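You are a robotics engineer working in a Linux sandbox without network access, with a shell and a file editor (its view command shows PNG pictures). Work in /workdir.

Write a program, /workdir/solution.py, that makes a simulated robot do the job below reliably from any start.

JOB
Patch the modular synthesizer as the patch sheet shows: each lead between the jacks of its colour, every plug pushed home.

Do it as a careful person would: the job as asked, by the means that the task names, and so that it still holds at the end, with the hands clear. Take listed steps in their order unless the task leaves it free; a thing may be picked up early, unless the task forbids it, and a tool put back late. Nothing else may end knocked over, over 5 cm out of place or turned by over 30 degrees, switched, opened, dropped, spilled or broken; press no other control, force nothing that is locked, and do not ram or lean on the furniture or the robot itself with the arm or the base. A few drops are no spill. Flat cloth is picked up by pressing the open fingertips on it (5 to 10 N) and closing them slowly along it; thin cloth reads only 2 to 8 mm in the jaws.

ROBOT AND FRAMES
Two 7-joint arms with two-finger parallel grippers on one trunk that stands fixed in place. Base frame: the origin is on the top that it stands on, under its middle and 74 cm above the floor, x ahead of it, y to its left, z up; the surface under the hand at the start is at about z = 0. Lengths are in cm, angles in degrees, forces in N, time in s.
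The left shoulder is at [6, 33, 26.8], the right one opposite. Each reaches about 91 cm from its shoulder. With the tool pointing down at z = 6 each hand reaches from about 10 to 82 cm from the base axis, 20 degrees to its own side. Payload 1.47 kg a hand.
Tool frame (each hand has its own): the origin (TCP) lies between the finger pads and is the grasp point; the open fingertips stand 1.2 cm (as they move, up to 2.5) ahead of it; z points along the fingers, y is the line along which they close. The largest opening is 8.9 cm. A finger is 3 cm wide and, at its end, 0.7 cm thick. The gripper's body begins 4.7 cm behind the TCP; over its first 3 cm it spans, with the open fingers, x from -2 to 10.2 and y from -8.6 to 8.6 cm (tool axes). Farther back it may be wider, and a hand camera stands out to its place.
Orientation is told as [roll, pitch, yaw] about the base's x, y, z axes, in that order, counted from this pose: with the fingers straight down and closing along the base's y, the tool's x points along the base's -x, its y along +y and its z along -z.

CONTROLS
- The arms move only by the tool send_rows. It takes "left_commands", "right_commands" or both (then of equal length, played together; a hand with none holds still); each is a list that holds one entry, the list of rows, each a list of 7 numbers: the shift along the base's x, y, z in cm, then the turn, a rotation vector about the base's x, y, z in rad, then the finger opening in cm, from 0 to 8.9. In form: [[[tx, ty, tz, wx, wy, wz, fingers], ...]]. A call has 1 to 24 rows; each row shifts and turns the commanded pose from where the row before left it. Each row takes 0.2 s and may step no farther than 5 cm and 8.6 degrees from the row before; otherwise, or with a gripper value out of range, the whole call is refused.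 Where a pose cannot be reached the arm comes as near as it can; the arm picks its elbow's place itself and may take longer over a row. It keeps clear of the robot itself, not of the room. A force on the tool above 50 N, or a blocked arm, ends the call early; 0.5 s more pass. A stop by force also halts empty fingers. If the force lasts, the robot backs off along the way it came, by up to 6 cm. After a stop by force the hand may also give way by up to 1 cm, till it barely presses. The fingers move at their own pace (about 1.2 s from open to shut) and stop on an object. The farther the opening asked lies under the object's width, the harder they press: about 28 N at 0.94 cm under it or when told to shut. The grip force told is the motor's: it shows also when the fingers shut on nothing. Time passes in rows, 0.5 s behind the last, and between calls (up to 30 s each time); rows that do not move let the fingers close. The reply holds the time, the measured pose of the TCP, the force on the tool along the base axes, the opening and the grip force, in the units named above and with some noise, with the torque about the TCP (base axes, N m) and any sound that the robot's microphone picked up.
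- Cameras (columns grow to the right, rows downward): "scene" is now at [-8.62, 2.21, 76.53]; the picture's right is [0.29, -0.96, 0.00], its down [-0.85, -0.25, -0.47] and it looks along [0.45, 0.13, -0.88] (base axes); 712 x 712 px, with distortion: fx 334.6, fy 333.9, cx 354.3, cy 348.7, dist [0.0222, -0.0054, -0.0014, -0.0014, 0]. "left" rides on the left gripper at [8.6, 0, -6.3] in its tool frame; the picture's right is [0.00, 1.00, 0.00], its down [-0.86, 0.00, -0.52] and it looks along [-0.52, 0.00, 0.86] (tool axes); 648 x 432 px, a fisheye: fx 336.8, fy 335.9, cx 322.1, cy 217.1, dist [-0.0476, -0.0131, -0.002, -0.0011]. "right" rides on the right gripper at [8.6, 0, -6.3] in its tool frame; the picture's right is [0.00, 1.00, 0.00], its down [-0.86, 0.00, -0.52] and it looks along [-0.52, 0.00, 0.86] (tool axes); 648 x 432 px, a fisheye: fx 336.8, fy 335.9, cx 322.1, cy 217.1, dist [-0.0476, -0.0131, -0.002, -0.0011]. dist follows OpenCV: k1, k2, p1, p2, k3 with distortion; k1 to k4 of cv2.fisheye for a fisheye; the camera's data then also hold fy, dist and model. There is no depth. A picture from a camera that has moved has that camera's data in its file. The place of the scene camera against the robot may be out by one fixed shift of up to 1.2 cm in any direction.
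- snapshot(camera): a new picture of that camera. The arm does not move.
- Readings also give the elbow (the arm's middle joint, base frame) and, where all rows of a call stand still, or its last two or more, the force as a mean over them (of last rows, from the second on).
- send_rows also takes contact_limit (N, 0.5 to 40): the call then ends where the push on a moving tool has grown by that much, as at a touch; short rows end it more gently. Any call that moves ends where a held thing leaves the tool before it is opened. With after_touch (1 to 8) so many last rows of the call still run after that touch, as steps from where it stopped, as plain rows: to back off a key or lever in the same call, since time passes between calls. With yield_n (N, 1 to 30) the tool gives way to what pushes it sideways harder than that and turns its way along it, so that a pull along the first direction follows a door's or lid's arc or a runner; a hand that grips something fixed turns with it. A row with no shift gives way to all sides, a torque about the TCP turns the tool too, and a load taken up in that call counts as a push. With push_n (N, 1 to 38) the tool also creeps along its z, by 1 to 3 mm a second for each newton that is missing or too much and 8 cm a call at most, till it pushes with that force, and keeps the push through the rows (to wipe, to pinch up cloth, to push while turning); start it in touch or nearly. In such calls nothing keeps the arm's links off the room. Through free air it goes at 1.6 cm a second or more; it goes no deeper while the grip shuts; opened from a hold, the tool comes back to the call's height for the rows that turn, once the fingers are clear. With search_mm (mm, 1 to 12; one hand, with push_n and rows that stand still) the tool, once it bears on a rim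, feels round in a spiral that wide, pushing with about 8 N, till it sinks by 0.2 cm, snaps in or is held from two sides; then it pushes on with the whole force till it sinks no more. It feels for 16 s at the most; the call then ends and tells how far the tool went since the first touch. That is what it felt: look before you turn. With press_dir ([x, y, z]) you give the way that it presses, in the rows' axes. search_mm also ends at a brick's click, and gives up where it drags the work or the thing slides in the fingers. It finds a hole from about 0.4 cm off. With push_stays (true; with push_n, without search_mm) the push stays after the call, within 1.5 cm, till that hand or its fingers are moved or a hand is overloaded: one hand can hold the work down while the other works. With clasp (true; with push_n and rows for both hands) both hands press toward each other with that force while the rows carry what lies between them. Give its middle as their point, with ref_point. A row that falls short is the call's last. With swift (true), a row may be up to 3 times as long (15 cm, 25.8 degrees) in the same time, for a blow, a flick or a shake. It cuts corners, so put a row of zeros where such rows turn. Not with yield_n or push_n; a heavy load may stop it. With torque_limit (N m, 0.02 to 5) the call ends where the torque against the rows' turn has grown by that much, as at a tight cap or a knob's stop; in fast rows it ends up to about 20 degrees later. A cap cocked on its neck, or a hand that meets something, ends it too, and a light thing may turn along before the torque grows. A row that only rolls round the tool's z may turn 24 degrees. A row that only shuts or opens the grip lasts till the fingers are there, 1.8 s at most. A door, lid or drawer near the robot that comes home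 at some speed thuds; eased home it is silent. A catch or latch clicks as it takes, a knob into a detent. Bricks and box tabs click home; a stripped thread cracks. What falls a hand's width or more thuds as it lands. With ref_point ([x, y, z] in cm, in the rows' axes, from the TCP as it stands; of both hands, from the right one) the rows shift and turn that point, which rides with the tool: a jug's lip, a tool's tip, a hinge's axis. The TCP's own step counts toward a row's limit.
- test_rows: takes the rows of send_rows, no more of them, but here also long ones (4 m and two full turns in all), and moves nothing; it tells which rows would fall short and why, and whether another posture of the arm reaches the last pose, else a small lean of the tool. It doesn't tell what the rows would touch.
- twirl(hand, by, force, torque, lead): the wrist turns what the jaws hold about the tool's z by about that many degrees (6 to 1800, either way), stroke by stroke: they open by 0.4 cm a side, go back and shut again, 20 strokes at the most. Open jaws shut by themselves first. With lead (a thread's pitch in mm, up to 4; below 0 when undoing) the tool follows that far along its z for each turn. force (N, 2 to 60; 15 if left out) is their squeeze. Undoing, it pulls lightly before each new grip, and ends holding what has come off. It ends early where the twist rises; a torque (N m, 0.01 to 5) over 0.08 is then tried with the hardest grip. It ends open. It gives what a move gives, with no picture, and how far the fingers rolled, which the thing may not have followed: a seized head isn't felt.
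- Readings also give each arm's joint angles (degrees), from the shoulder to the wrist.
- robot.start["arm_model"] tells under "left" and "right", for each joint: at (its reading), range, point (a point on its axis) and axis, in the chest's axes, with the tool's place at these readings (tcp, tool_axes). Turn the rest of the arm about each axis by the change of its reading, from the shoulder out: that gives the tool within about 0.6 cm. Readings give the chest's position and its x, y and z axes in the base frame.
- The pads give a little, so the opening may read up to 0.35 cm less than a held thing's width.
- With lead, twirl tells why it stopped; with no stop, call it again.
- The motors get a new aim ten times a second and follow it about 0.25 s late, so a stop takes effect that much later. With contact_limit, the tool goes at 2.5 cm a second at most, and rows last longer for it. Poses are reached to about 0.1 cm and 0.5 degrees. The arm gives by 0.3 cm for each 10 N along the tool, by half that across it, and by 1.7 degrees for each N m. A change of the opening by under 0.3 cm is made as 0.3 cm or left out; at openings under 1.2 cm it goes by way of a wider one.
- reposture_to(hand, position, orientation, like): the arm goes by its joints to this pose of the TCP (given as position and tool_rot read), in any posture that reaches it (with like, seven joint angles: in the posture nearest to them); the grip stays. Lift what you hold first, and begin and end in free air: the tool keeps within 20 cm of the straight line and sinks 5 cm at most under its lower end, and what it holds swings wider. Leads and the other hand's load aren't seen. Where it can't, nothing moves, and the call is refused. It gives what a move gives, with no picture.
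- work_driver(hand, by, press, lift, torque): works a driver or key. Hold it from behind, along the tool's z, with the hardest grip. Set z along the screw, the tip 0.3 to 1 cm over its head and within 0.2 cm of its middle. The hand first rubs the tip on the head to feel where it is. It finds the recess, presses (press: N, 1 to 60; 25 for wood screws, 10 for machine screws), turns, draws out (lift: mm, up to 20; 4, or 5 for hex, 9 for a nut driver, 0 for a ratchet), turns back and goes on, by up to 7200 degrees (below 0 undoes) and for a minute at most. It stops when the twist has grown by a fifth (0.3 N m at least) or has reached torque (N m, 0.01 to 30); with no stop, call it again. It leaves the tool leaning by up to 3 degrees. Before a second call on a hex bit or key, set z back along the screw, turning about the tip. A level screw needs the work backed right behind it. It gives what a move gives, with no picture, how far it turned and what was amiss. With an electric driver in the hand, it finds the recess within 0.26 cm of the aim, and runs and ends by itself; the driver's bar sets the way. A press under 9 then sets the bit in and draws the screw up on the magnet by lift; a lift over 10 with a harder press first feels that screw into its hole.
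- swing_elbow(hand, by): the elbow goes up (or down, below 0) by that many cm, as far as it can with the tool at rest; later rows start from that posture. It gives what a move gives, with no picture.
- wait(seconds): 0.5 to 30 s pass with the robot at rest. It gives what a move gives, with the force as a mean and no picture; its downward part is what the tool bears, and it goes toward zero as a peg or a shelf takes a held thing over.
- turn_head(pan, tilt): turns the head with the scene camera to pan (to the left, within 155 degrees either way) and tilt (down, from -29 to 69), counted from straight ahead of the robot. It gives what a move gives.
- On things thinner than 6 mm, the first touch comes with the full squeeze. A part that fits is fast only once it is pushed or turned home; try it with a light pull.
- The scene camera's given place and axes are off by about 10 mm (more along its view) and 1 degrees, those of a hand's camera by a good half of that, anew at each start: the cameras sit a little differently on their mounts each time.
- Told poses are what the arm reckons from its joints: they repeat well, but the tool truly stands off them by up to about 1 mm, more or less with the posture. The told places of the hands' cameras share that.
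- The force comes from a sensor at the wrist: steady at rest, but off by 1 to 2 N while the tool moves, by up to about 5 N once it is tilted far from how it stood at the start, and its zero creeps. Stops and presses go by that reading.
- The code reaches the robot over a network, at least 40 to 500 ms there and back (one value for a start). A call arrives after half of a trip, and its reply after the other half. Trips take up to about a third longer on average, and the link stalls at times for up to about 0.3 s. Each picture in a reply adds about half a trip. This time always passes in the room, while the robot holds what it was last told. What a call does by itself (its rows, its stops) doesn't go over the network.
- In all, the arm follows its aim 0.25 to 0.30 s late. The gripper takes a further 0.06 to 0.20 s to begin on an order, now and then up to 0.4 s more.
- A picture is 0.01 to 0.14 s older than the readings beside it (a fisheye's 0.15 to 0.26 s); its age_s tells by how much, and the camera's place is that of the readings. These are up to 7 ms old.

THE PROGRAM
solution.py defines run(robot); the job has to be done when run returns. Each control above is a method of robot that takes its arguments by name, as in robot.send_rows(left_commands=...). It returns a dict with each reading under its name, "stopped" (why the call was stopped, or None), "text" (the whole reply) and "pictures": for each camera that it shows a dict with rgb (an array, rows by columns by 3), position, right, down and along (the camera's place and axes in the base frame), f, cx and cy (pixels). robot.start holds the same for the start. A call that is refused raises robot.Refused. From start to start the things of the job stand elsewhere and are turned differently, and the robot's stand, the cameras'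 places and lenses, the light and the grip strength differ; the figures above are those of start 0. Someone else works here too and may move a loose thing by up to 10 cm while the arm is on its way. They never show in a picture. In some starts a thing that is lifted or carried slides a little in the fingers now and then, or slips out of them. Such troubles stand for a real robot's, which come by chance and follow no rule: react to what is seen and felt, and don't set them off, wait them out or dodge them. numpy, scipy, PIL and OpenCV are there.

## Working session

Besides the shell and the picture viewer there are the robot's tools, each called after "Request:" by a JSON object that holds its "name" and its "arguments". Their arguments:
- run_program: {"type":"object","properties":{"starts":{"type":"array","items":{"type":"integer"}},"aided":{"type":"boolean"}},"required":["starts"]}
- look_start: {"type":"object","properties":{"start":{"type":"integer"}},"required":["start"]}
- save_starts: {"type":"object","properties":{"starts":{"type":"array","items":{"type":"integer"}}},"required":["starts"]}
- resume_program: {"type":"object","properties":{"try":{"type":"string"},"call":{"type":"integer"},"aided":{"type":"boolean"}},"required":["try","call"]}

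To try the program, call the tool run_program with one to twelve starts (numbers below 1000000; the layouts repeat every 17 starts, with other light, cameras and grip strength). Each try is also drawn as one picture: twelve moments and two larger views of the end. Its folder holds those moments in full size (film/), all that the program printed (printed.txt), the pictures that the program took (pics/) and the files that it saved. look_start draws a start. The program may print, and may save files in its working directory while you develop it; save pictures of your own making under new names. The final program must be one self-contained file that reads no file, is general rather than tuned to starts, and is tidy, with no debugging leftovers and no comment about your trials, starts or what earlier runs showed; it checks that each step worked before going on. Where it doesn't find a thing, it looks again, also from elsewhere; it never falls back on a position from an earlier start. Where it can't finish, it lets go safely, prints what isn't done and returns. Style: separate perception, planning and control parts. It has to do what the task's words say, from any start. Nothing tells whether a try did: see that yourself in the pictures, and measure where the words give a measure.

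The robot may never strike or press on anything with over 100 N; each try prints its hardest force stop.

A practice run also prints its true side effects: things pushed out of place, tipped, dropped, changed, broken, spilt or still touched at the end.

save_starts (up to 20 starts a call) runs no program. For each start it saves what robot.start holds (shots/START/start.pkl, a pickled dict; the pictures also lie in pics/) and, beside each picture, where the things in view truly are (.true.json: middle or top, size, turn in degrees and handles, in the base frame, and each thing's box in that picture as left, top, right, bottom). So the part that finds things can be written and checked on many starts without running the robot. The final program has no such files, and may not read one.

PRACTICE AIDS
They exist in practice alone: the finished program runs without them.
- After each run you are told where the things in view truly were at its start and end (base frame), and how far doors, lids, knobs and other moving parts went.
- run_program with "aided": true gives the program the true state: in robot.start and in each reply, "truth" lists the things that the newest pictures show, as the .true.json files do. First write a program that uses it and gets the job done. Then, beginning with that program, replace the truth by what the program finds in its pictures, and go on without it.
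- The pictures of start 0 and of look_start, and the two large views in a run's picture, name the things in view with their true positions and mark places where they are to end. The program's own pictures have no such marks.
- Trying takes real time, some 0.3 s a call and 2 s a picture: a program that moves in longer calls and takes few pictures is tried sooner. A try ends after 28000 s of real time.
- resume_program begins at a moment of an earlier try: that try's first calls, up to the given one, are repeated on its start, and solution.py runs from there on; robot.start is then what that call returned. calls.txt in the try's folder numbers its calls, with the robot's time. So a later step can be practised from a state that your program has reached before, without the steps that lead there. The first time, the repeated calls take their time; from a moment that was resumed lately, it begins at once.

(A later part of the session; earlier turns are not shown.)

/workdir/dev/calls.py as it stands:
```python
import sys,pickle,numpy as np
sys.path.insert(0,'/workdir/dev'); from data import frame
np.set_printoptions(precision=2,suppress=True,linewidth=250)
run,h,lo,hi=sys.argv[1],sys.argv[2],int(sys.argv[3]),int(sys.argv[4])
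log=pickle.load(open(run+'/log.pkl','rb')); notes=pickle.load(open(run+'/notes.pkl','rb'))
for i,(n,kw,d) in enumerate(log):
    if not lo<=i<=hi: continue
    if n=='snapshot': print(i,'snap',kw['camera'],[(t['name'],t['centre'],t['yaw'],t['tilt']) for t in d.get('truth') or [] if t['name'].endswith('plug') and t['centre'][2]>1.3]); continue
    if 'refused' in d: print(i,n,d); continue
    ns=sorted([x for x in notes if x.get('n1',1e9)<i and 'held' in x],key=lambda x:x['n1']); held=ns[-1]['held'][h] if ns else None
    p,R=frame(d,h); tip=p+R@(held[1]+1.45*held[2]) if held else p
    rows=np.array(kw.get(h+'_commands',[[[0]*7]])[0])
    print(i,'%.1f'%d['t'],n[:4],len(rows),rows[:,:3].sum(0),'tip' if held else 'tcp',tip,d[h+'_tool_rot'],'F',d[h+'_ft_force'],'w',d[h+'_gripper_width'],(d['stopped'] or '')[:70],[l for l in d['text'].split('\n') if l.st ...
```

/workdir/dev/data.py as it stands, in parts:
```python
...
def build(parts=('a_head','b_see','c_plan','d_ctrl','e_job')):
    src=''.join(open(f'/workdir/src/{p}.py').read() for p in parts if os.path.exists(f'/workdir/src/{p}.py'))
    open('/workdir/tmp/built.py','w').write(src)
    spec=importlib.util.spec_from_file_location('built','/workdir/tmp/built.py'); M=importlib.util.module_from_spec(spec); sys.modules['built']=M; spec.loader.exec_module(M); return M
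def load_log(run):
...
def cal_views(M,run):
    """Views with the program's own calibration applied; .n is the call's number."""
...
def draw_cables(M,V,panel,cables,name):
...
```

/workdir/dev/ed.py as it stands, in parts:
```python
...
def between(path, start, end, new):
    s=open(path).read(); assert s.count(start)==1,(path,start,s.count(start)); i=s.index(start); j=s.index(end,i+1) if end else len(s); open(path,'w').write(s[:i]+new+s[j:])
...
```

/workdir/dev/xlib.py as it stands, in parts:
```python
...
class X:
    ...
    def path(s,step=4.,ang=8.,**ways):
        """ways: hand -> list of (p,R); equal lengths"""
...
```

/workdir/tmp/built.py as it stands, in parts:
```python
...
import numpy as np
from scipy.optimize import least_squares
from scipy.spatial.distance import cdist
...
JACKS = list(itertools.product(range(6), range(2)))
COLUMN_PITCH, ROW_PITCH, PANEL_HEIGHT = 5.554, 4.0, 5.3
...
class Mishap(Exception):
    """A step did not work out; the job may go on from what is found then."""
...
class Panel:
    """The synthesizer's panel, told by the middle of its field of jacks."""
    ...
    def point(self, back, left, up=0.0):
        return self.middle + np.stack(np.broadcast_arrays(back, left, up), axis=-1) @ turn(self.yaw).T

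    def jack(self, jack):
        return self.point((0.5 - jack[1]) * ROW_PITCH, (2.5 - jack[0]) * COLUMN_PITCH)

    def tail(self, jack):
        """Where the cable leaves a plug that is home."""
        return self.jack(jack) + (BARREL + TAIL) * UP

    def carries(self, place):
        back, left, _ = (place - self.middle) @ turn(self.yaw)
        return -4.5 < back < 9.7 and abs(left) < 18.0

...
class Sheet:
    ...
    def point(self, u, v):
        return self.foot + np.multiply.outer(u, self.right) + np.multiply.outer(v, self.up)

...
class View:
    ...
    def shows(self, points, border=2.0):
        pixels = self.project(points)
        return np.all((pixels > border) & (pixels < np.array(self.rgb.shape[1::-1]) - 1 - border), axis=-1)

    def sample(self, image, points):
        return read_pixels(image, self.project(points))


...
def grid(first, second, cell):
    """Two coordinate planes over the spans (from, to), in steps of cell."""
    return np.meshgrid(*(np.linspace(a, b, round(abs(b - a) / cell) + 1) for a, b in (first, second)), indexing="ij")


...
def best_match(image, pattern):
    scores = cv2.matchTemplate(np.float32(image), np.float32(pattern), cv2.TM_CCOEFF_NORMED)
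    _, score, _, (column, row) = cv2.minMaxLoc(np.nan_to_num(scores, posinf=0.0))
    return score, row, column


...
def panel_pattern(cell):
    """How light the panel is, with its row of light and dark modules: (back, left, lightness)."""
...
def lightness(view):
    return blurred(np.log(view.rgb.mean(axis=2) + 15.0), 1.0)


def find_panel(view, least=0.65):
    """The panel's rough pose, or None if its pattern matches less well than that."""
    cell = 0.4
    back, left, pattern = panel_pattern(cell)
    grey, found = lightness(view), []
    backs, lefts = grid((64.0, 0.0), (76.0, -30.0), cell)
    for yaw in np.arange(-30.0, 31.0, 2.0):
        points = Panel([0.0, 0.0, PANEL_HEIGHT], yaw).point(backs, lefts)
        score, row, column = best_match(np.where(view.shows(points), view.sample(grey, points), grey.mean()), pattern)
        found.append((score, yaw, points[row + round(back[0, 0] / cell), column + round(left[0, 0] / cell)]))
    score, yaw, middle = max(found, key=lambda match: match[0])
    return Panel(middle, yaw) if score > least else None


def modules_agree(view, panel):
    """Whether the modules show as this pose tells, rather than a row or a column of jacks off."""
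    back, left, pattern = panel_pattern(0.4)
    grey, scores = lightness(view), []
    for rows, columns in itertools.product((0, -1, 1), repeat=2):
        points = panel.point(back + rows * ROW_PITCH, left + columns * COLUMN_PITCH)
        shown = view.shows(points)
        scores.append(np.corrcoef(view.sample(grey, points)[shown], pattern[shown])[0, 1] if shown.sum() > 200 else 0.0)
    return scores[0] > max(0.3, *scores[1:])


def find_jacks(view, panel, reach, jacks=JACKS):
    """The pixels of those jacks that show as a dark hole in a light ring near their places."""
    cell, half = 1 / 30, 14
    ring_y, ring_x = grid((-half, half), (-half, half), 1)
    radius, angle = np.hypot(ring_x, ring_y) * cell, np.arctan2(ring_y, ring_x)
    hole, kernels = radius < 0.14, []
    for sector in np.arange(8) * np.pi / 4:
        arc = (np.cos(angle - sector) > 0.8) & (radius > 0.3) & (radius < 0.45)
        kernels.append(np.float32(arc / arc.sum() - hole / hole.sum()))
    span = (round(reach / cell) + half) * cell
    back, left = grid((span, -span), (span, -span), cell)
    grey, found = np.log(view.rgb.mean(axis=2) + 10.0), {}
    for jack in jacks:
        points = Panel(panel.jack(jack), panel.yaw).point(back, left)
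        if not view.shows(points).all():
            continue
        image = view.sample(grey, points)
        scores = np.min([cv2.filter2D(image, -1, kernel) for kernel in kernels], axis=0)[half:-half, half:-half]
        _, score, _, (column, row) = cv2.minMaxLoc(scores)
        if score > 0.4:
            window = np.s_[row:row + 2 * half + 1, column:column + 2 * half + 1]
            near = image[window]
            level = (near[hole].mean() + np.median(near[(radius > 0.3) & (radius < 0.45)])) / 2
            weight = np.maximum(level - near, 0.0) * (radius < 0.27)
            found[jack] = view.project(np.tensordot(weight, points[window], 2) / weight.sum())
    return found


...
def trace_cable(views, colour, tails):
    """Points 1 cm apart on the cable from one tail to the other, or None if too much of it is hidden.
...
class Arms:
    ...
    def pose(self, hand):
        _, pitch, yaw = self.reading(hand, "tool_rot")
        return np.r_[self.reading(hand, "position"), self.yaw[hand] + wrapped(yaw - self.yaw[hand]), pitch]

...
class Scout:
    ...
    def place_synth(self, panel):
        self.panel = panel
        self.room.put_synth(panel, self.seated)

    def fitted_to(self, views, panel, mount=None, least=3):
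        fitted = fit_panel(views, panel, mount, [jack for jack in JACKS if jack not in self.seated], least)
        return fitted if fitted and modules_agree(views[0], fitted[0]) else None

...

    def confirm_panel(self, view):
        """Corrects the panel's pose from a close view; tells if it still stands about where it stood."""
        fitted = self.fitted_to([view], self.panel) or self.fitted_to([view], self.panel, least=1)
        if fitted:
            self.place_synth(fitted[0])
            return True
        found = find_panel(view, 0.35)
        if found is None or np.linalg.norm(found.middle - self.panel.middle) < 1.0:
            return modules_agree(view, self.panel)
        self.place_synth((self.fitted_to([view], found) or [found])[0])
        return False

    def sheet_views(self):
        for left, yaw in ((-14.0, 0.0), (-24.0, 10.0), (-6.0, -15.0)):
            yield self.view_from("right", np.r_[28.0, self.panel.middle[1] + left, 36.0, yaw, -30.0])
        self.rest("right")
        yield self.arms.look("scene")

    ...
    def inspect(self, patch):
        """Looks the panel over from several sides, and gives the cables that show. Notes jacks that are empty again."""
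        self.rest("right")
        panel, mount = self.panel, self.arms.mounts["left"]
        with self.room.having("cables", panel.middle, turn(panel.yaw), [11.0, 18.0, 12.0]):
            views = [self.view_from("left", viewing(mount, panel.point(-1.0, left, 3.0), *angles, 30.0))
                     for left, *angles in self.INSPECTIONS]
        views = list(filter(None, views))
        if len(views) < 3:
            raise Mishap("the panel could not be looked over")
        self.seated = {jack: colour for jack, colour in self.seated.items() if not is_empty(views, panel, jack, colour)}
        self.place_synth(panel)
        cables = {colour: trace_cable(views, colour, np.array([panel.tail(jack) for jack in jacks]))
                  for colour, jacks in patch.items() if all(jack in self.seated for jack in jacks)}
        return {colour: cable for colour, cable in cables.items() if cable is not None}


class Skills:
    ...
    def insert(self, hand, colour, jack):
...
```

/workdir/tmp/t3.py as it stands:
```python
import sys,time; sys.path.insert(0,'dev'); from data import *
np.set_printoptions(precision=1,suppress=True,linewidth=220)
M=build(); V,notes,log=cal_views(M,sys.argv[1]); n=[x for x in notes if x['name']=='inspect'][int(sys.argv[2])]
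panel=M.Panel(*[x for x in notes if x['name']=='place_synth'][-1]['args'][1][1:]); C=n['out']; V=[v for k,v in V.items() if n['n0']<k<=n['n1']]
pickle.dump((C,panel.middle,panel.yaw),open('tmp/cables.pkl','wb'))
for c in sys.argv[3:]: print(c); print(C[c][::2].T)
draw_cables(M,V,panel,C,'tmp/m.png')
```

View /workdir/tmp/m.png

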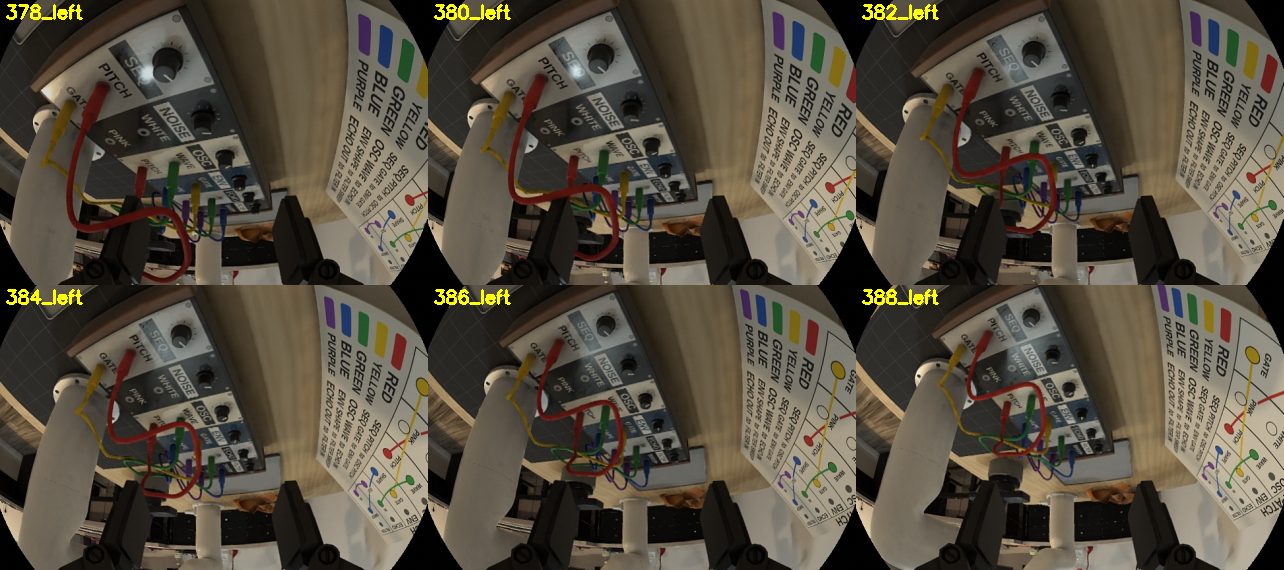

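```bash
cd /workdir; python dev/notes.py runs/027_start70 280 999 | grep -E "inspect|draw_back|find_panel" | cut -c1-150; python tmp/t3.py runs/027_start70 -1 red yellow; for s in 68 71 75 77 79 82 83 84; do echo $s; python dev/notes.py runs/027_start$s 0 999 | grep -E "inspect|draw_back|find_panel|Mishap" | tail -n +2 | cut -c1-150; done
```

```text
311 324 t597+19 inspect () -> {'red': 9.3, 'yellow': 9.2, 'green': 7.0, 'blue': 8.4}
324 336 t616+39 draw_back (,green) -> None
336 348 t655+15 inspect () -> {'red': 8.1, 'yellow': 9.8, 'green': 13.0, 'blue': 8.7}
348 348 t670+0 draw_back (,red) -> Mishap('the red cable cannot be got at')
348 360 t670+25 inspect () -> {'red': 8.2, 'yellow': 9.4, 'green': 12.9, 'blue': 8.7}
360 360 t694+0 draw_back (,red) -> Mishap('the red cable cannot be got at')
360 372 t694+25 inspect () -> {'red': 8.3, 'yellow': 9.5, 'green': 13.0, 'blue': 8.7}
372 372 t719+0 draw_back (,red) -> Mishap('the red cable cannot be got at')
372 384 t719+24 inspect () -> {'red': 7.9, 'yellow': 9.2, 'green': 13.0, 'blue': 8.8}
384 384 t743+0 draw_back (,red) -> Mishap('the red cable cannot be got at')
384 396 t743+24 inspect () -> {'red': 8.0, 'yellow': 9.4, 'green': 13.0, 'blue': 8.7}
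396 396 t767+0 draw_back (,red) -> Mishap('the red cable cannot be got at')
396 408 t767+24 inspect () -> {'red': 8.2, 'yellow': 9.7, 'green': 13.0, 'blue': 8.4}
red
[[20.1 19.  17.2 15.8 14.2 12.7 11.5 11.  11.  11.6 12.3 13.4 14.3 14.8 15.5 16.4]
 [47.2 46.7 46.4 45.9 45.7 45.5 45.  43.8 41.9 40.  38.2 37.4 37.7 37.5 36.9 36. ]
 [ 9.  10.3  9.6  8.3  7.1  5.8  4.3  2.9  2.5  2.7  3.4  4.8  6.5  8.4 10.2  9.3]]
yellow
[[16.1 15.9 14.3 14.  13.7 13.2 12.8 13.  14.2 15.7 17.5 18.6 19.3 19.8 20.1 20.5]
 [47.1 46.9 47.  46.9 45.5 43.8 41.8 39.9 38.2 37.1 36.2 35.3 34.2 32.8 31.  30.5]
 [ 9.  10.4  9.6  7.7  6.2  5.4  5.4  5.3  5.4  5.5  5.7  7.   8.5  9.9 10.6  8.8]]
68
301 314 t503+15 inspect () -> {'red': 8.4, 'yellow': 11.7, 'green': 14.6, 'blue': 20.1}
71
318 331 t551+16 inspect () -> {'red': 13.6, 'yellow': 14.9, 'green': 15.2, 'blue': 19.6, 'purple': 23.9}
75
299 312 t565+18 inspect () -> {'red': 8.1, 'yellow': 9.2, 'green': 10.9, 'blue': 16.3}
312 318 t583+18 draw_back (,red) -> Mishap('the left hand missed the red cable')
318 330 t600+15 inspect () -> {'red': 8.3, 'yellow': 9.6, 'green': 10.8, 'blue': 16.3}
77
292 298 t596+17 take_other_end (,right,green) -> Mishap('the free green plug does not show hanging still')
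295 298 t610+3 sight (,left,green) -> Mishap('the free green plug does not show hanging still')
344 357 t703+20 inspect () -> {'red': 15.6, 'yellow': 16.8, 'green': 17.0, 'blue': 20.6, 'purple': 21.6}
79
301 314 t515+16 inspect () -> {'red': 13.7, 'yellow': 12.3, 'green': 9.9, 'blue': 13.3}
82
339 352 t612+17 inspect () -> {'red': 12.3, 'yellow': 11.8, 'green': 10.7, 'blue': 14.6}
83
214 216 t382+5 insert (,right,red,(2,1)) -> Mishap('the jacks do not show where they were')
216 216 t386+0 find_panel () -> Pa[24.95 26.75  5.3 ]-2.0
307 320 t534+16 inspect () -> {'red': 10.6, 'yellow': 11.9, 'green': 12.2, 'blue': 17.2}
84
292 305 t478+15 inspect () -> {'red': 11.1, 'yellow': 11.9, 'green': 12.2, 'blue': 16.7, 'purple': 21.1}
```

View /workdir/tmp/m.png

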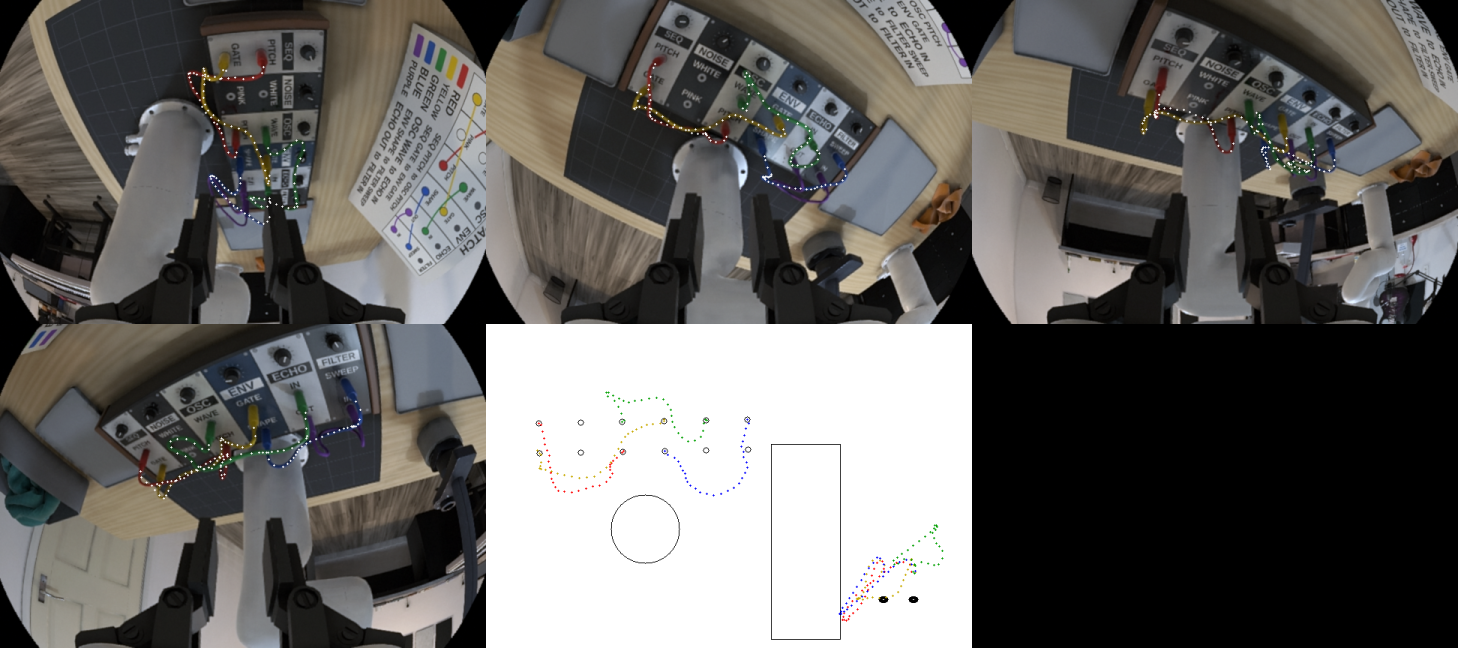

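```bash
cd /workdir; cat dev/ed.py; cat > tmp/t4.py <<'E'
import sys,time; sys.path.insert(0,'dev'); from data import *
from scipy.optimize import minimize
np.set_printoptions(precision=2,suppress=True,linewidth=220)
M=build()
def likeness_of(views,panel,greys,P):
    back,left,pattern=P; pts=panel.point(back,left); s=[]
    for v,g in zip(views,greys):
        sh=v.shows(pts); s.append(np.corrcoef(v.sample(g,pts)[sh],pattern[sh])[0,1] if sh.sum()>200 else 0.0)
    return np.mean(s)
for run in sys.argv[1:]:
    V,notes,log=cal_views(M,run)
    for n in [x for x in notes if x['name']=='inspect'][:3]:
        p=M.Panel(*[x for x in notes if x['name']=='place_synth' and x['n0']<=n['n0']][-1]['args'][1][1:]); vs=[v for k,v in V.items() if n['n0']<k<=n['n1']]
        t=time.time(); greys=[M.lightness(v) for v in vs]; P=M.panel_pattern(0.2)
        c=[p]+list(filter(None,(M.find_panel(v,0.35) for v in vs))); sc=[likeness_of(vs,q,greys,P) for q in c]; b=c[int(np.argmax(sc))]
        f=lambda x:M.Panel(np.r_[b.middle[:2]+x[:2],5.3],b.yaw+4*x[2])
        r=minimize(lambda x:-likeness_of(vs,f(x),greys,P),np.zeros(3),method='Nelder-Mead',options=dict(initial_simplex=np.r_[np.zeros((1,3)),0.4*np.eye(3)],xatol=0.01,fatol=1e-3))
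        q=f(r.x); print(run[-2:],n['n0'],'believed',p.middle,round(p.yaw,1),np.array(sc),'->',q.middle,round(q.yaw,1),round(-r.fun,2),round(time.time()-t,1))
E
python tmp/t4.py runs/027_start{73,74,70,68,71,75,77,79,82,83,84}
```

```text
def sub(path, old, new):
    s=open(path).read(); assert s.count(old)==1,(path,old[:70],s.count(old)); open(path,'w').write(s.replace(old,new))
def between(path, start, end, new):
    s=open(path).read(); assert s.count(start)==1,(path,start,s.count(start)); i=s.index(start); j=s.index(end,i+1) if end else len(s); open(path,'w').write(s[:i]+new+s[j:])
A,B,C,D,E_='/workdir/src/a_head.py','/workdir/src/b_see.py','/workdir/src/c_plan.py','/workdir/src/d_ctrl.py','/workdir/src/e_job.py'
73 309 believed [20.43 26.69  5.22] 2.6 [0.64 0.62 0.62 0.62 0.62] -> [20.47 26.78  5.3 ] 2.7 0.64 2.5
73 330 believed [20.43 26.69  5.22] 2.6 [0.16 0.62 0.63 0.63 0.63] -> [22.77 27.98  5.3 ] -6.1 0.65 2.5
73 403 believed [22.63 27.79  5.3 ] -6.0 [0.59 0.58 0.59 0.59 0.59] -> [22.77 27.96  5.3 ] -6.0 0.61 2.7
74 308 believed [18.98 30.57  5.22] 1.3 [0.59 0.57 0.57 0.57 0.58] -> [18.96 30.6   5.3 ] 1.4 0.59 3.6
74 329 believed [18.98 30.57  5.22] 1.3 [0.05 0.58 0.58 0.58 0.56] -> [22.18 28.93  5.3 ] 12.1 0.59 3.3
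74 347 believed [18.98 30.57  5.22] 1.3 [0.05 0.58 0.58 0.58 0.56] -> [22.18 28.92  5.3 ] 12.1 0.59 3.8
70 311 believed [18.32 33.26  5.26] 0.8 [0.62 0.58 0.56 0.58 0.56] -> [18.29 33.32  5.3 ] 0.9 0.62 3.5
70 336 believed [18.32 33.26  5.26] 0.8 [0.61 0.55 0.57 0.57 0.55] -> [18.3  33.31  5.3 ] 1.0 0.61 4.0
70 348 believed [18.32 33.26  5.26] 0.8 [0.61 0.54 0.56 0.57 0.55] -> [18.28 33.31  5.3 ] 0.9 0.61 3.8
68 301 believed [24.14 22.47  5.24] 1.7 [0.62 0.61 0.61 0.61 0.61] -> [24.13 22.5   5.3 ] 1.8 0.61 3.6
71 318 believed [27.91 27.06  5.26] -3.5 [0.62 0.6  0.6  0.6  0.59] -> [27.92 27.13  5.3 ] -3.6 0.62 3.4
75 299 believed [22.83 26.96  5.21] 1.8 [0.64 0.61 0.61 0.61 0.61] -> [22.84 27.    5.3 ] 1.7 0.64 3.9
75 318 believed [22.83 26.96  5.21] 1.8 [0.63 0.6  0.6  0.6  0.56] -> [22.82 27.    5.3 ] 1.7 0.63 2.9
77 344 believed [29.44 26.59  5.35] -6.7 [0.62 0.6  0.62 0.6  0.62] -> [29.29 26.66  5.3 ] -6.7 0.63 3.8
79 301 believed [24.38 32.12  5.26] -6.5 [0.61 0.59 0.59 0.59 0.59] -> [24.33 32.14  5.3 ] -6.7 0.61 4.1
82 339 believed [24.77 31.1   5.23] -2.1 [0.66 0.64 0.64 0.64 0.59] -> [24.79 31.13  5.3 ] -2.0 0.65 3.5
83 307 believed [24.53 26.71  5.15] -1.6 [0.65 0.64 0.64 0.64 0.64] -> [24.54 26.75  5.3 ] -1.9 0.64 3.1
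84 292 believed [24.83 27.19  5.19] -5.9 [0.6  0.56 0.56 0.16 0.57] -> [24.83 27.28  5.3 ] -6.2 0.59 2.7
```

```bash
cd /workdir; python - <<'E'
import sys; sys.path.insert(0,'dev'); from ed import *
sub(A,"from scipy.optimize import least_squares","from scipy.optimize import least_squares, minimize")
between(B,"def modules_agree(view, panel):","def find_jacks(",'''def pattern_match(views):
    """A measure of how well the views show the panel's pattern at a pose."""
    (back, left, pattern), greys = panel_pattern(0.2), [lightness(view) for view in views]

    def match(panel):
        points = panel.point(back, left)
        shown = [view.shows(points) for view in views]
        return np.mean([np.corrcoef(view.sample(grey, points)[part], pattern[part])[0, 1] if part.sum() > 800 else 0.0
                        for view, grey, part in zip(views, greys, shown)])

    return match


def modules_agree(view, panel):
    """Whether the modules show as this pose tells, rather than a row or a column of jacks off."""
    match = pattern_match([view])
    scores = [match(Panel(panel.point(rows * ROW_PITCH, columns * COLUMN_PITCH), panel.yaw))
              for rows, columns in itertools.product((0, -1, 1), repeat=2)]
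    return scores[0] > max(0.3, *scores[1:])


def refind_panel(views, panel):
    """The panel's pose by its pattern, wherever it has gone since it stood as given; or None."""
    match = pattern_match(views)
    rough = max([panel, *filter(None, (find_panel(view, 0.35) for view in views))], key=match)

    def posed(values):
        return Panel(np.r_[rough.middle[:2] + values[:2], PANEL_HEIGHT], rough.yaw + 4.0 * values[2])

    best = minimize(lambda values: -match(posed(values)), np.zeros(3), method="Nelder-Mead",
                    options={"initial_simplex": 0.4 * np.eye(4, 3), "xatol": 0.01, "fatol": 0.001})
    return posed(best.x) if -best.fun > 0.4 else None


''')
sub(A,'''    def carries(self, place):''','''    def shift_from(self, other):
        return max(np.linalg.norm(self.jack(jack) - other.jack(jack)) for jack in JACKS)

    def carries(self, place):''')
E
cat > tmp/t4.py <<'E'
import sys,time; sys.path.insert(0,'dev'); from data import *
np.set_printoptions(precision=2,suppress=True,linewidth=220)
M=build()
for run in sys.argv[1:]:
    V,notes,log=cal_views(M,run); out=[]
    for n in [x for x in notes if x['name']=='confirm_panel']:
        p=M.Panel(*[x for x in notes if x['name']=='place_synth' and x['n0']<=n['n0']][-1]['args'][1][1:]); v=V[n['n0']]
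        q=M.refind_panel([v],p); m=M.pattern_match([v])
        out.append('%.2f/%s/%d'%(m(p),'%.2f:%.2f'%(m(q),q.shift_from(p)) if q else '-',M.modules_agree(v,p)))
    print(run[-2:],*out)
E
for s in 70 68 71 75 77 79 82 83 84 74; do python tmp/t4.py runs/027_start$s & done; wait
```

```text
75 0.74/0.74:0.12/1 0.75/0.76:0.46/1 0.71/0.72:0.14/1 0.71/0.72:0.41/1 0.70/0.70:0.17/1 0.65/0.65:0.24/1 0.71/0.70:0.31/1 0.64/0.64:0.15/1 0.58/0.58:0.12/1 0.54/0.54:0.13/1
82 0.78/0.79:0.25/1 0.77/0.79:0.38/1 0.73/0.74:0.11/1 0.70/0.71:0.31/1 0.73/0.73:0.07/1 0.71/0.71:0.15/1 0.73/0.76:0.69/1 0.68/0.67:0.19/1 0.63/0.63:0.09/1 0.58/0.58:0.13/1
71 0.77/0.78:0.14/1 0.81/0.83:0.33/1 0.74/0.75:0.10/1 0.64/0.82:32.46/1 0.73/0.73:0.10/1 0.66/0.66:0.10/1 0.71/0.72:0.55/1 0.63/0.63:0.08/1 0.65/0.65:0.07/1 0.59/0.59:0.07/1
68 0.75/0.76:0.15/1 0.75/0.77:0.48/1 0.73/0.73:0.15/1 0.69/0.70:0.34/1 0.72/0.72:0.10/1 0.61/0.66:11.34/1 0.73/0.73:0.61/1 0.62/0.61:0.20/1 0.65/0.65:0.12/1 0.58/0.58:0.09/1
79 0.75/0.75:0.35/1 0.74/0.99:32.84/1 0.74/0.73:0.25/1 0.64/0.65:0.27/1 0.70/0.70:0.25/1 0.65/0.65:0.12/1 0.75/0.75:0.69/1 0.63/0.63:0.04/1 0.63/0.61:0.27/1 0.55/0.55:0.09/1
84 0.78/0.79:0.35/1 0.73/0.99:33.17/1 0.75/0.75:0.11/1 0.67/0.86:32.09/1 0.73/0.73:0.09/1 0.61/0.61:0.25/1 0.74/0.75:0.46/1 0.61/0.60:0.17/1 0.67/0.67:0.12/1 0.56/0.56:0.28/1
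74 0.73/0.74:0.11/1 0.65/0.68:0.84/1 0.70/0.71:0.11/1 0.69/0.70:0.41/1 0.68/0.69:0.11/1 0.72/0.71:0.23/1 0.69/0.69:0.43/1 0.63/0.63:0.16/1 0.56/0.57:0.11/1 0.52/0.52:0.10/1
70 0.75/0.73:0.36/1 0.72/0.74:0.57/1 0.70/0.69:0.36/1 0.69/0.70:0.34/1 0.70/0.69:0.30/1 0.75/0.74:0.12/1 0.74/0.74:0.49/1 0.66/0.66:0.04/1 0.58/0.57:0.44/1 0.53/0.53:0.08/1
83 0.81/0.83:0.30/1 0.81/0.82:0.40/1 0.73/0.74:0.13/1 0.70/0.69:0.38/1 0.74/0.74:0.05/1 0.67/0.67:0.30/1 0.75/0.76:0.69/0 0.73/0.74:0.51/1 0.66/0.65:0.27/1 0.65/0.66:0.11/1 0.60/0.60:0.22/1Traceback (most recent call last):
  File "/workdir/tmp/t4.py", line 5, in <module>
    V,notes,log=cal_views(M,run); out=[]
                ~~~~~~~~~^^^^^^^
  File "/workdir/dev/data.py", line 28, in cal_views
    V,mounts,log=views(M,run); notes=pickle.load(open(run+'/notes.pkl','rb'))
                 ~~~~~^^^^^^^
  File "/workdir/dev/data.py", line 17, in views
    mounts={h:M.Mount.told(st['pictures'][h],*frame(st,h)) for h in M.HANDS}
                                                                    ^^^^^^^
AttributeError: module 'built' has no attribute 'HANDS'
```

```bash
cd /workdir; python - <<'E'
import sys; sys.path.insert(0,'dev'); from ed import *
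between(B,"    def match(panel):","    return match",'''    def match(panel):
        points = panel.point(back, left)
        shown = [view.shows(points) for view in views]
        return np.mean([np.corrcoef(view.sample(grey, points)[part], pattern[part])[0, 1] * np.sqrt(part.mean())
                        if part.mean() > 0.1 else 0.0 for view, grey, part in zip(views, greys, shown)])

''')
s=open('dev/data.py').read()
s=s.replace("open('/workdir/tmp/built.py','w').write(src)","f='/workdir/tmp/built_%d.py'%os.getpid(); open(f,'w').write(src)").replace("spec_from_file_location('built','/workdir/tmp/built.py')","spec_from_file_location('built',f)").replace("spec.loader.exec_module(M); return M","spec.loader.exec_module(M); os.replace(f,'/workdir/tmp/built.py'); return M")
open('dev/data.py','w').write(s)
E
cat > tmp/t4.py <<'E'
import sys,time; sys.path.insert(0,'dev'); from data import *
import itertools
np.set_printoptions(precision=2,suppress=True,linewidth=220)
M=build()
for run in sys.argv[1:]:
    V,notes,log=cal_views(M,run); out=[]
    for n in [x for x in notes if x['name']=='confirm_panel']:
        p=M.Panel(*[x for x in notes if x['name']=='place_synth' and x['n0']<=n['n0']][-1]['args'][1][1:]); v=V[n['n0']]
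        m=M.pattern_match([v]); q=M.refind_panel([v],M.Panel(p.middle+[5,5,0],0))
        o=max(m(M.Panel(p.point(r*4,c*5.554),p.yaw)) for r,c in itertools.product((0,-1,1),(0,-1,1,-2,2)) if r or c)
        out.append('%.2f/%.2f/%s'%(m(p),o,'%.1f'%(q.shift_from(p)) if q else '-'))
    print(run[-2:],*out)
E
for s in 70 68 71 75 77 79 82 83 84 74; do python tmp/t4.py runs/027_start$s & done; wait
```

```text
71 0.66/0.58/0.1 0.54/0.39/0.2 0.73/0.59/0.1 0.49/0.31/32.4 0.71/0.54/0.1 0.62/0.49/0.2 0.57/0.47/0.1 0.63/0.49/0.1 0.65/0.52/0.1 0.57/0.48/0.1
79 0.65/0.56/0.3 0.49/0.33/33.1 0.72/0.55/0.3 0.50/0.26/0.2 0.68/0.52/0.2 0.63/0.51/0.1 0.59/0.49/0.3 0.63/0.52/0.0 0.63/0.49/0.3 0.53/0.42/0.1
77 0.68/0.59/0.2 0.52/0.34/0.2 0.74/0.53/0.2 0.50/0.32/0.1 0.70/0.50/0.2 0.61/0.53/0.2 0.61/0.48/0.3 0.63/0.53/0.2 0.65/0.50/0.2 0.57/0.46/0.1
82 0.64/0.56/0.2 0.48/0.34/0.4 0.71/0.57/0.1 0.51/0.32/0.3 0.68/0.53/0.1 0.64/0.58/0.1 0.51/0.47/0.2 0.68/0.59/0.2 0.61/0.51/0.1 0.55/0.41/0.1
84 0.63/0.54/0.2 0.46/0.34/32.6 0.71/0.53/0.1 0.50/0.31/32.3 0.69/0.46/0.1 0.59/0.49/0.3 0.55/0.44/0.1 0.61/0.48/0.2 0.66/0.50/0.1 0.53/0.43/0.2
68 0.66/0.59/0.1 0.51/0.40/11.5 0.72/0.54/0.1 0.54/0.35/0.3 0.68/0.53/0.1 0.54/0.50/11.2 0.56/0.46/0.1 0.61/0.51/0.2 0.65/0.50/0.1 0.56/0.46/0.1
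75 0.69/0.61/0.1 0.50/0.40/- 0.71/0.56/0.1 0.55/0.38/0.2 0.68/0.51/0.2 0.57/0.52/0.2 0.57/0.49/0.1 0.63/0.53/0.1 0.58/0.52/0.1 0.52/0.41/0.1
70 0.66/0.58/0.3 0.46/0.35/0.5 0.70/0.54/0.3 0.54/0.36/0.3 0.67/0.56/0.3 0.67/0.58/0.1 0.56/0.47/0.2 0.65/0.58/0.0 0.57/0.48/0.4 0.51/0.35/0.1
83 0.52/0.40/0.2 0.52/0.36/0.4 0.70/0.57/0.1 0.52/0.32/0.3 0.68/0.51/0.1 0.61/0.53/0.3 0.48/0.46/0.2 0.48/0.44/0.2 0.65/0.54/0.3 0.63/0.52/0.1 0.57/0.45/0.2
74 0.67/0.58/0.1 0.41/0.35/- 0.69/0.52/0.1 0.49/0.31/0.3 0.66/0.53/0.1 0.62/0.55/0.2 0.53/0.48/0.1 0.62/0.55/0.2 0.56/0.51/0.1 0.50/0.39/0.1
```

```bash
cd /workdir; python - <<'E'
import sys; sys.path.insert(0,'dev'); from ed import *
between(B,"def find_panel(view, least=0.65):","def pattern_match(",'''def find_panel(view, around=(30.0, 23.0), reach=(25.0, 37.0), least=0.65):
    """The panel's rough pose near a place, or None if its pattern matches less well than `least`."""
    cell = 0.4
    back, left, pattern = panel_pattern(cell)
    grey, found = lightness(view), []
    backs, lefts = grid(*((part.max() + far, part.min() - far) for part, far in zip((back, left), reach)), cell)
    for yaw in np.arange(-30.0, 31.0, 2.0):
        points = Panel([*around, PANEL_HEIGHT], yaw).point(backs, lefts)
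        score, row, column = best_match(np.where(view.shows(points), view.sample(grey, points), grey.mean()), pattern)
        found.append((score, yaw, points[row + round(back[0, 0] / cell), column + round(left[0, 0] / cell)]))
    score, yaw, middle = max(found, key=lambda match: match[0])
    return Panel(middle, yaw) if score > least else None


''')
sub(B,'''    rough = max([panel, *filter(None, (find_panel(view, 0.35) for view in views))], key=match)
''','''    found = filter(None, (find_panel(view, panel.middle[:2], (12.0, 12.0), 0.3) for view in views))
    rough = max([panel] + [Panel(each.point(0.0, columns * COLUMN_PITCH), each.yaw)
                           for each in found for columns in (0, -2, 2)], key=match)
''')
sub(B,"return posed(best.x) if -best.fun > 0.4 else None","return posed(best.x) if -best.fun > 0.38 else None")
between(E_,"    def confirm_panel(self, view):","    def sheet_views(",'''    def follow_panel(self, views):
        """Finds the panel anew by its pattern; tells if it still stands about where it stood."""
        found = refind_panel(views, self.panel)
        if found is None:
            raise Mishap("the panel does not show")
        moved = found.shift_from(self.panel) > 0.6
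        if moved:
            self.place_synth(found)
        return not moved

    def confirm_panel(self, view):
        """Corrects the panel's pose from a close view; tells if it still stands about where it stood."""
        fitted = self.fitted_to([view], self.panel) or self.fitted_to([view], self.panel, least=1)
        if fitted:
            self.place_synth(fitted[0])
        return bool(fitted) or self.follow_panel([view])

''')
sub(E_,'''            raise Mishap("the panel could not be looked over")
''','''            raise Mishap("the panel could not be looked over")
        self.follow_panel(views)
        panel = self.panel
''')
E
cat > tmp/t4.py <<'E'
import sys,time; sys.path.insert(0,'dev'); from data import *
import itertools
np.set_printoptions(precision=2,suppress=True,linewidth=220)
M=build(); rng=np.random.default_rng(0)
for run in sys.argv[1:]:
    V,notes,log=cal_views(M,run); out=[]
    v=V[min(V)]; p=M.find_panel(v); out.append('%s %.0f'%(p.middle,p.yaw))
    for n in [x for x in notes if x['name']=='confirm_panel']:
        p=M.Panel(*[x for x in notes if x['name']=='place_synth' and x['n0']<=n['n0']][-1]['args'][1][1:]); v=V[n['n0']]
        q=M.refind_panel([v],M.Panel(p.middle+np.r_[rng.uniform(-7,7,2),0],0))
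        out.append('%s/%d'%('%.1f'%(q.shift_from(p)) if q else '-',M.modules_agree(v,p)))
    print(run[-2:],*out)
E
for s in 70 68 71 75 77 79 82 83 84 74; do python tmp/t4.py runs/027_start$s & done; wait
```

```text
82 [24.48 31.    5.3 ] -2 0.2/1 0.4/1 0.1/1 0.3/1 0.1/1 0.1/1 0.1/1 0.2/1 0.1/1 0.1/1
77 [29.36 26.49  5.3 ] -6 0.2/1 0.2/1 0.2/1 0.1/1 0.2/1 0.2/1 0.3/1 0.2/1 0.2/1 0.1/1
79 [24.21 32.09  5.3 ] -8 0.3/1 0.3/1 0.3/1 0.2/1 0.2/1 0.1/1 0.3/1 0.0/1 0.3/1 0.1/1
68 [24.21 22.6   5.3 ] 2 0.2/1 0.4/1 0.1/1 0.2/1 0.1/1 11.1/1 0.1/1 0.2/1 0.1/1 0.1/1
71 [28.07 26.94  5.3 ] -4 0.1/1 0.3/1 0.1/1 0.2/1 0.1/1 0.2/1 0.1/1 0.1/1 0.1/1 0.1/1
84 [24.55 26.59  5.3 ] -6 0.2/1 0.4/1 0.1/1 0.4/1 0.1/1 0.3/1 0.1/1 0.2/1 0.1/1 0.2/1
75 [22.87 26.55  5.3 ] 2 0.1/1 0.3/1 0.1/1 0.2/1 0.2/1 11.2/1 0.1/1 0.1/1 0.1/1 0.1/1
74 [18.73 30.41  5.3 ] 2 0.1/1 0.6/1 0.1/1 0.3/1 0.1/1 0.2/1 0.2/1 0.2/1 0.1/1 0.1/1
83 [24.32 26.6   5.3 ] -2 0.2/1 0.4/1 0.1/1 0.3/1 0.1/1 0.3/1 0.2/1 0.2/1 0.3/1 0.1/1 0.2/1
70 [17.84 33.18  5.3 ] 2 0.3/1 0.5/1 0.4/1 0.3/1 0.3/1 0.1/1 0.3/1 0.0/1 0.4/1 0.1/1
```

```bash
cd /workdir; cat > tmp/t3.py <<'E'
import sys,time; sys.path.insert(0,'dev'); from data import *
np.set_printoptions(precision=1,suppress=True,linewidth=220)
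M=build(); V,notes,log=cal_views(M,sys.argv[1]); n=[x for x in notes if x['name']=='inspect'][int(sys.argv[2])]
panel=M.Panel(*[x for x in notes if x['name']=='place_synth' and x['n0']<=n['n0']][-1]['args'][1][1:]); V=[v for k,v in V.items() if n['n0']<k<=n['n1']]
panel=M.refind_panel(V,panel)
C={c:M.trace_cable(V,c,np.array([panel.tail(j) for j in js])) for c,js in PATCH.items()}; C={c:v for c,v in C.items() if v is not None}
pickle.dump((C,panel.middle,panel.yaw),open('tmp/cables.pkl','wb'))
for c,v in C.items():
    d=np.linalg.norm(v[:,:2]-[6,33],axis=1); print(c,round(d.min(),1),v[d.argmin()],end='; ')
print()
for c in sys.argv[3:]: print(c); print(C[c][::2].T)
draw_cables(M,V,panel,C,'tmp/m.png')
E
python tmp/t3.py runs/027_start74 -1; python tmp/t3.py runs/027_start74 0 red yellow
```

```text
red 8.1 [13.1 36.7  5.2]; yellow 9.7 [15.2 36.   6.1]; green 17.6 [23.6 32.1  9. ]; blue 15.5 [17.4 22.5  6. ]; 
red 7.8 [10.7 39.2  6.4]; yellow 9.0 [14.2 36.6  7.5]; green 7.1 [12.9 31.6 15.3]; blue 10.5 [13.1 25.3  6. ]; 
red
[[20.6 19.8 18.  16.1 14.2 12.5 11.  10.  10.2 11.3 12.3 13.5 14.8 16.1 16.8 16.9]
 [44.5 44.5 43.9 43.5 43.6 43.7 43.2 41.8 39.9 38.8 38.  37.4 36.4 35.  33.5 33.4]
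 [ 9.  10.6 10.2  9.5  8.9  8.   6.7  5.8  5.8  7.1  8.6 10.1 11.2 11.7 10.7  8.7]]
yellow
[[16.6 15.5 14.4 13.9 13.3 13.2 14.  14.7 16.2 17.8 19.6 20.4 20.3 20.3 21.  20.8]
 [44.4 44.4 44.  42.7 41.1 39.2 37.6 35.7 34.5 33.8 33.2 31.9 30.8 29.5 28.  27.7]
 [ 9.  10.4  9.   7.7  6.6  6.6  7.4  7.3  6.7  5.7  5.5  6.7  8.3  9.9 10.6  8.7]]
```

View /workdir/tmp/m.png

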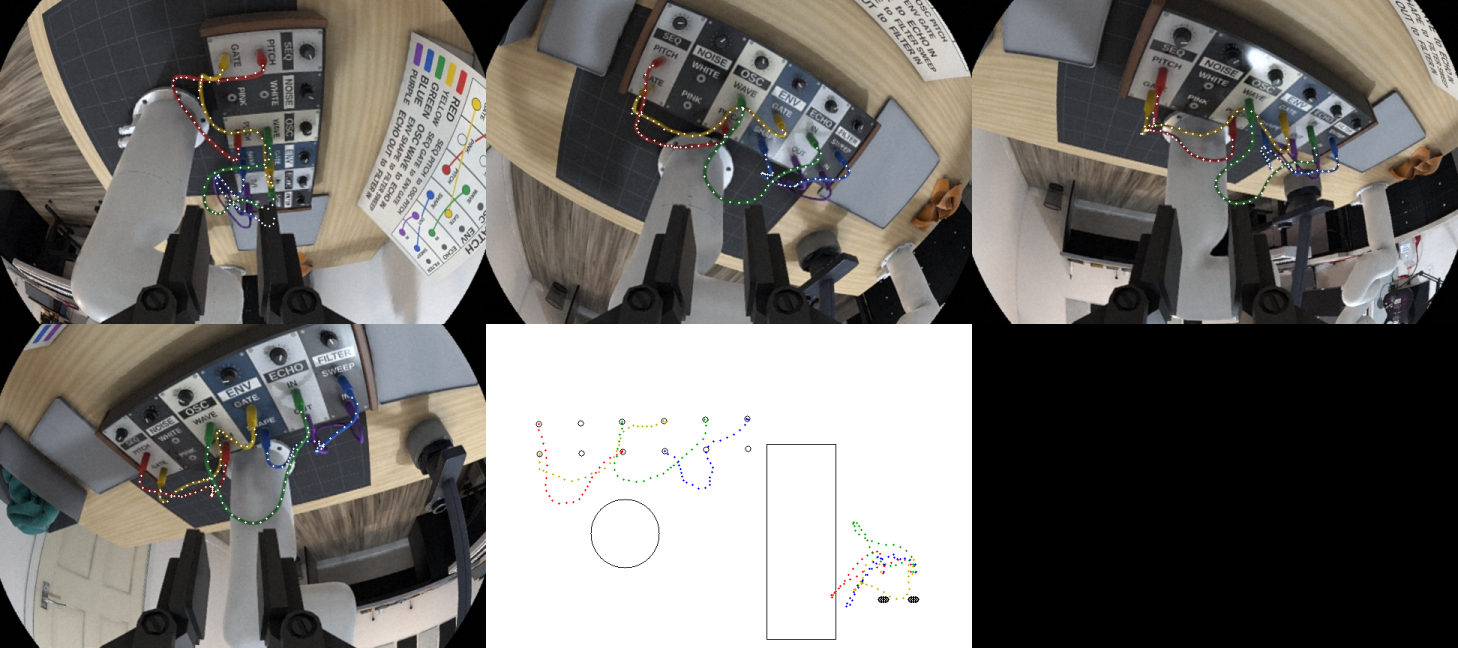

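```bash
cd /workdir; python tmp/t3.py runs/027_start75 0 red; python dev/calls.py runs/027_start75 left 312 318 | cut -c1-170;  cp tmp/m.png tmp/m75.png; python tmp/t3.py runs/027_start74 -1 red; python - <<'E'
import cv2,numpy as np
a=cv2.imread('/workdir/tmp/m.png'); b=cv2.imread('/workdir/tmp/m75.png')
cv2.imwrite('/workdir/tmp/m.png',np.vstack([a[:324],b[:324]]))
E
```

```text
red 8.2 [13.6 36.1  6.3]; yellow 9.2 [15.2 32.4  6.9]; green 10.9 [14.9 26.8  6.8]; blue 16.3 [16.7 20.8  4.9]; 
red
[[24.4 23.6 21.7 19.8 17.9 16.1 14.4 13.2 13.3 14.3 15.6 16.9 18.2 19.6 20.9 20.8]
 [40.9 40.6 40.3 39.9 40.  40.3 40.  38.9 37.  35.4 34.3 33.3 32.3 31.2 29.9 29.8]
 [ 9.  10.7 10.4  9.9  9.4  8.6  7.6  6.5  6.1  6.5  7.5  8.7  9.8 10.8 10.6  8.7]]
312 snap left []
red 8.1 [13.1 36.7  5.2]; yellow 9.7 [15.2 36.   6.1]; green 17.6 [23.6 32.1  9. ]; blue 15.5 [17.4 22.5  6. ]; 
red
[[21.3 20.5 18.8 17.2 15.6 14.2 12.8 12.8 13.1 14.  14.8 15.8 17.2 18.7 19.6 19.8]
 [43.  43.5 42.6 41.9 41.2 40.9 40.4 38.6 36.7 35.6 35.4 35.  34.1 33.  31.7 31.4]
 [ 9.  10.5 10.   9.2  8.2  6.9  5.5  4.9  5.2  6.7  8.5 10.1 11.3 11.8 10.9  8.9]]Traceback (most recent call last):
  File "/workdir/dev/calls.py", line 11, in <module>
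    p,R=frame(d,h); tip=p+R@(held[1]+1.45*held[2]) if held else p
        ~~~~~^^^^^
  File "/workdir/dev/data.py", line 14, in frame
    def frame(r,h): return np.array(r[h+'_position'],float),Rotation.from_euler('xyz',r[h+'_tool_rot'],degrees=True).as_matrix()*[-1,1,-1]
                                    ~^^^^^^^^^^^^^^^
KeyError: 'left_position'
```

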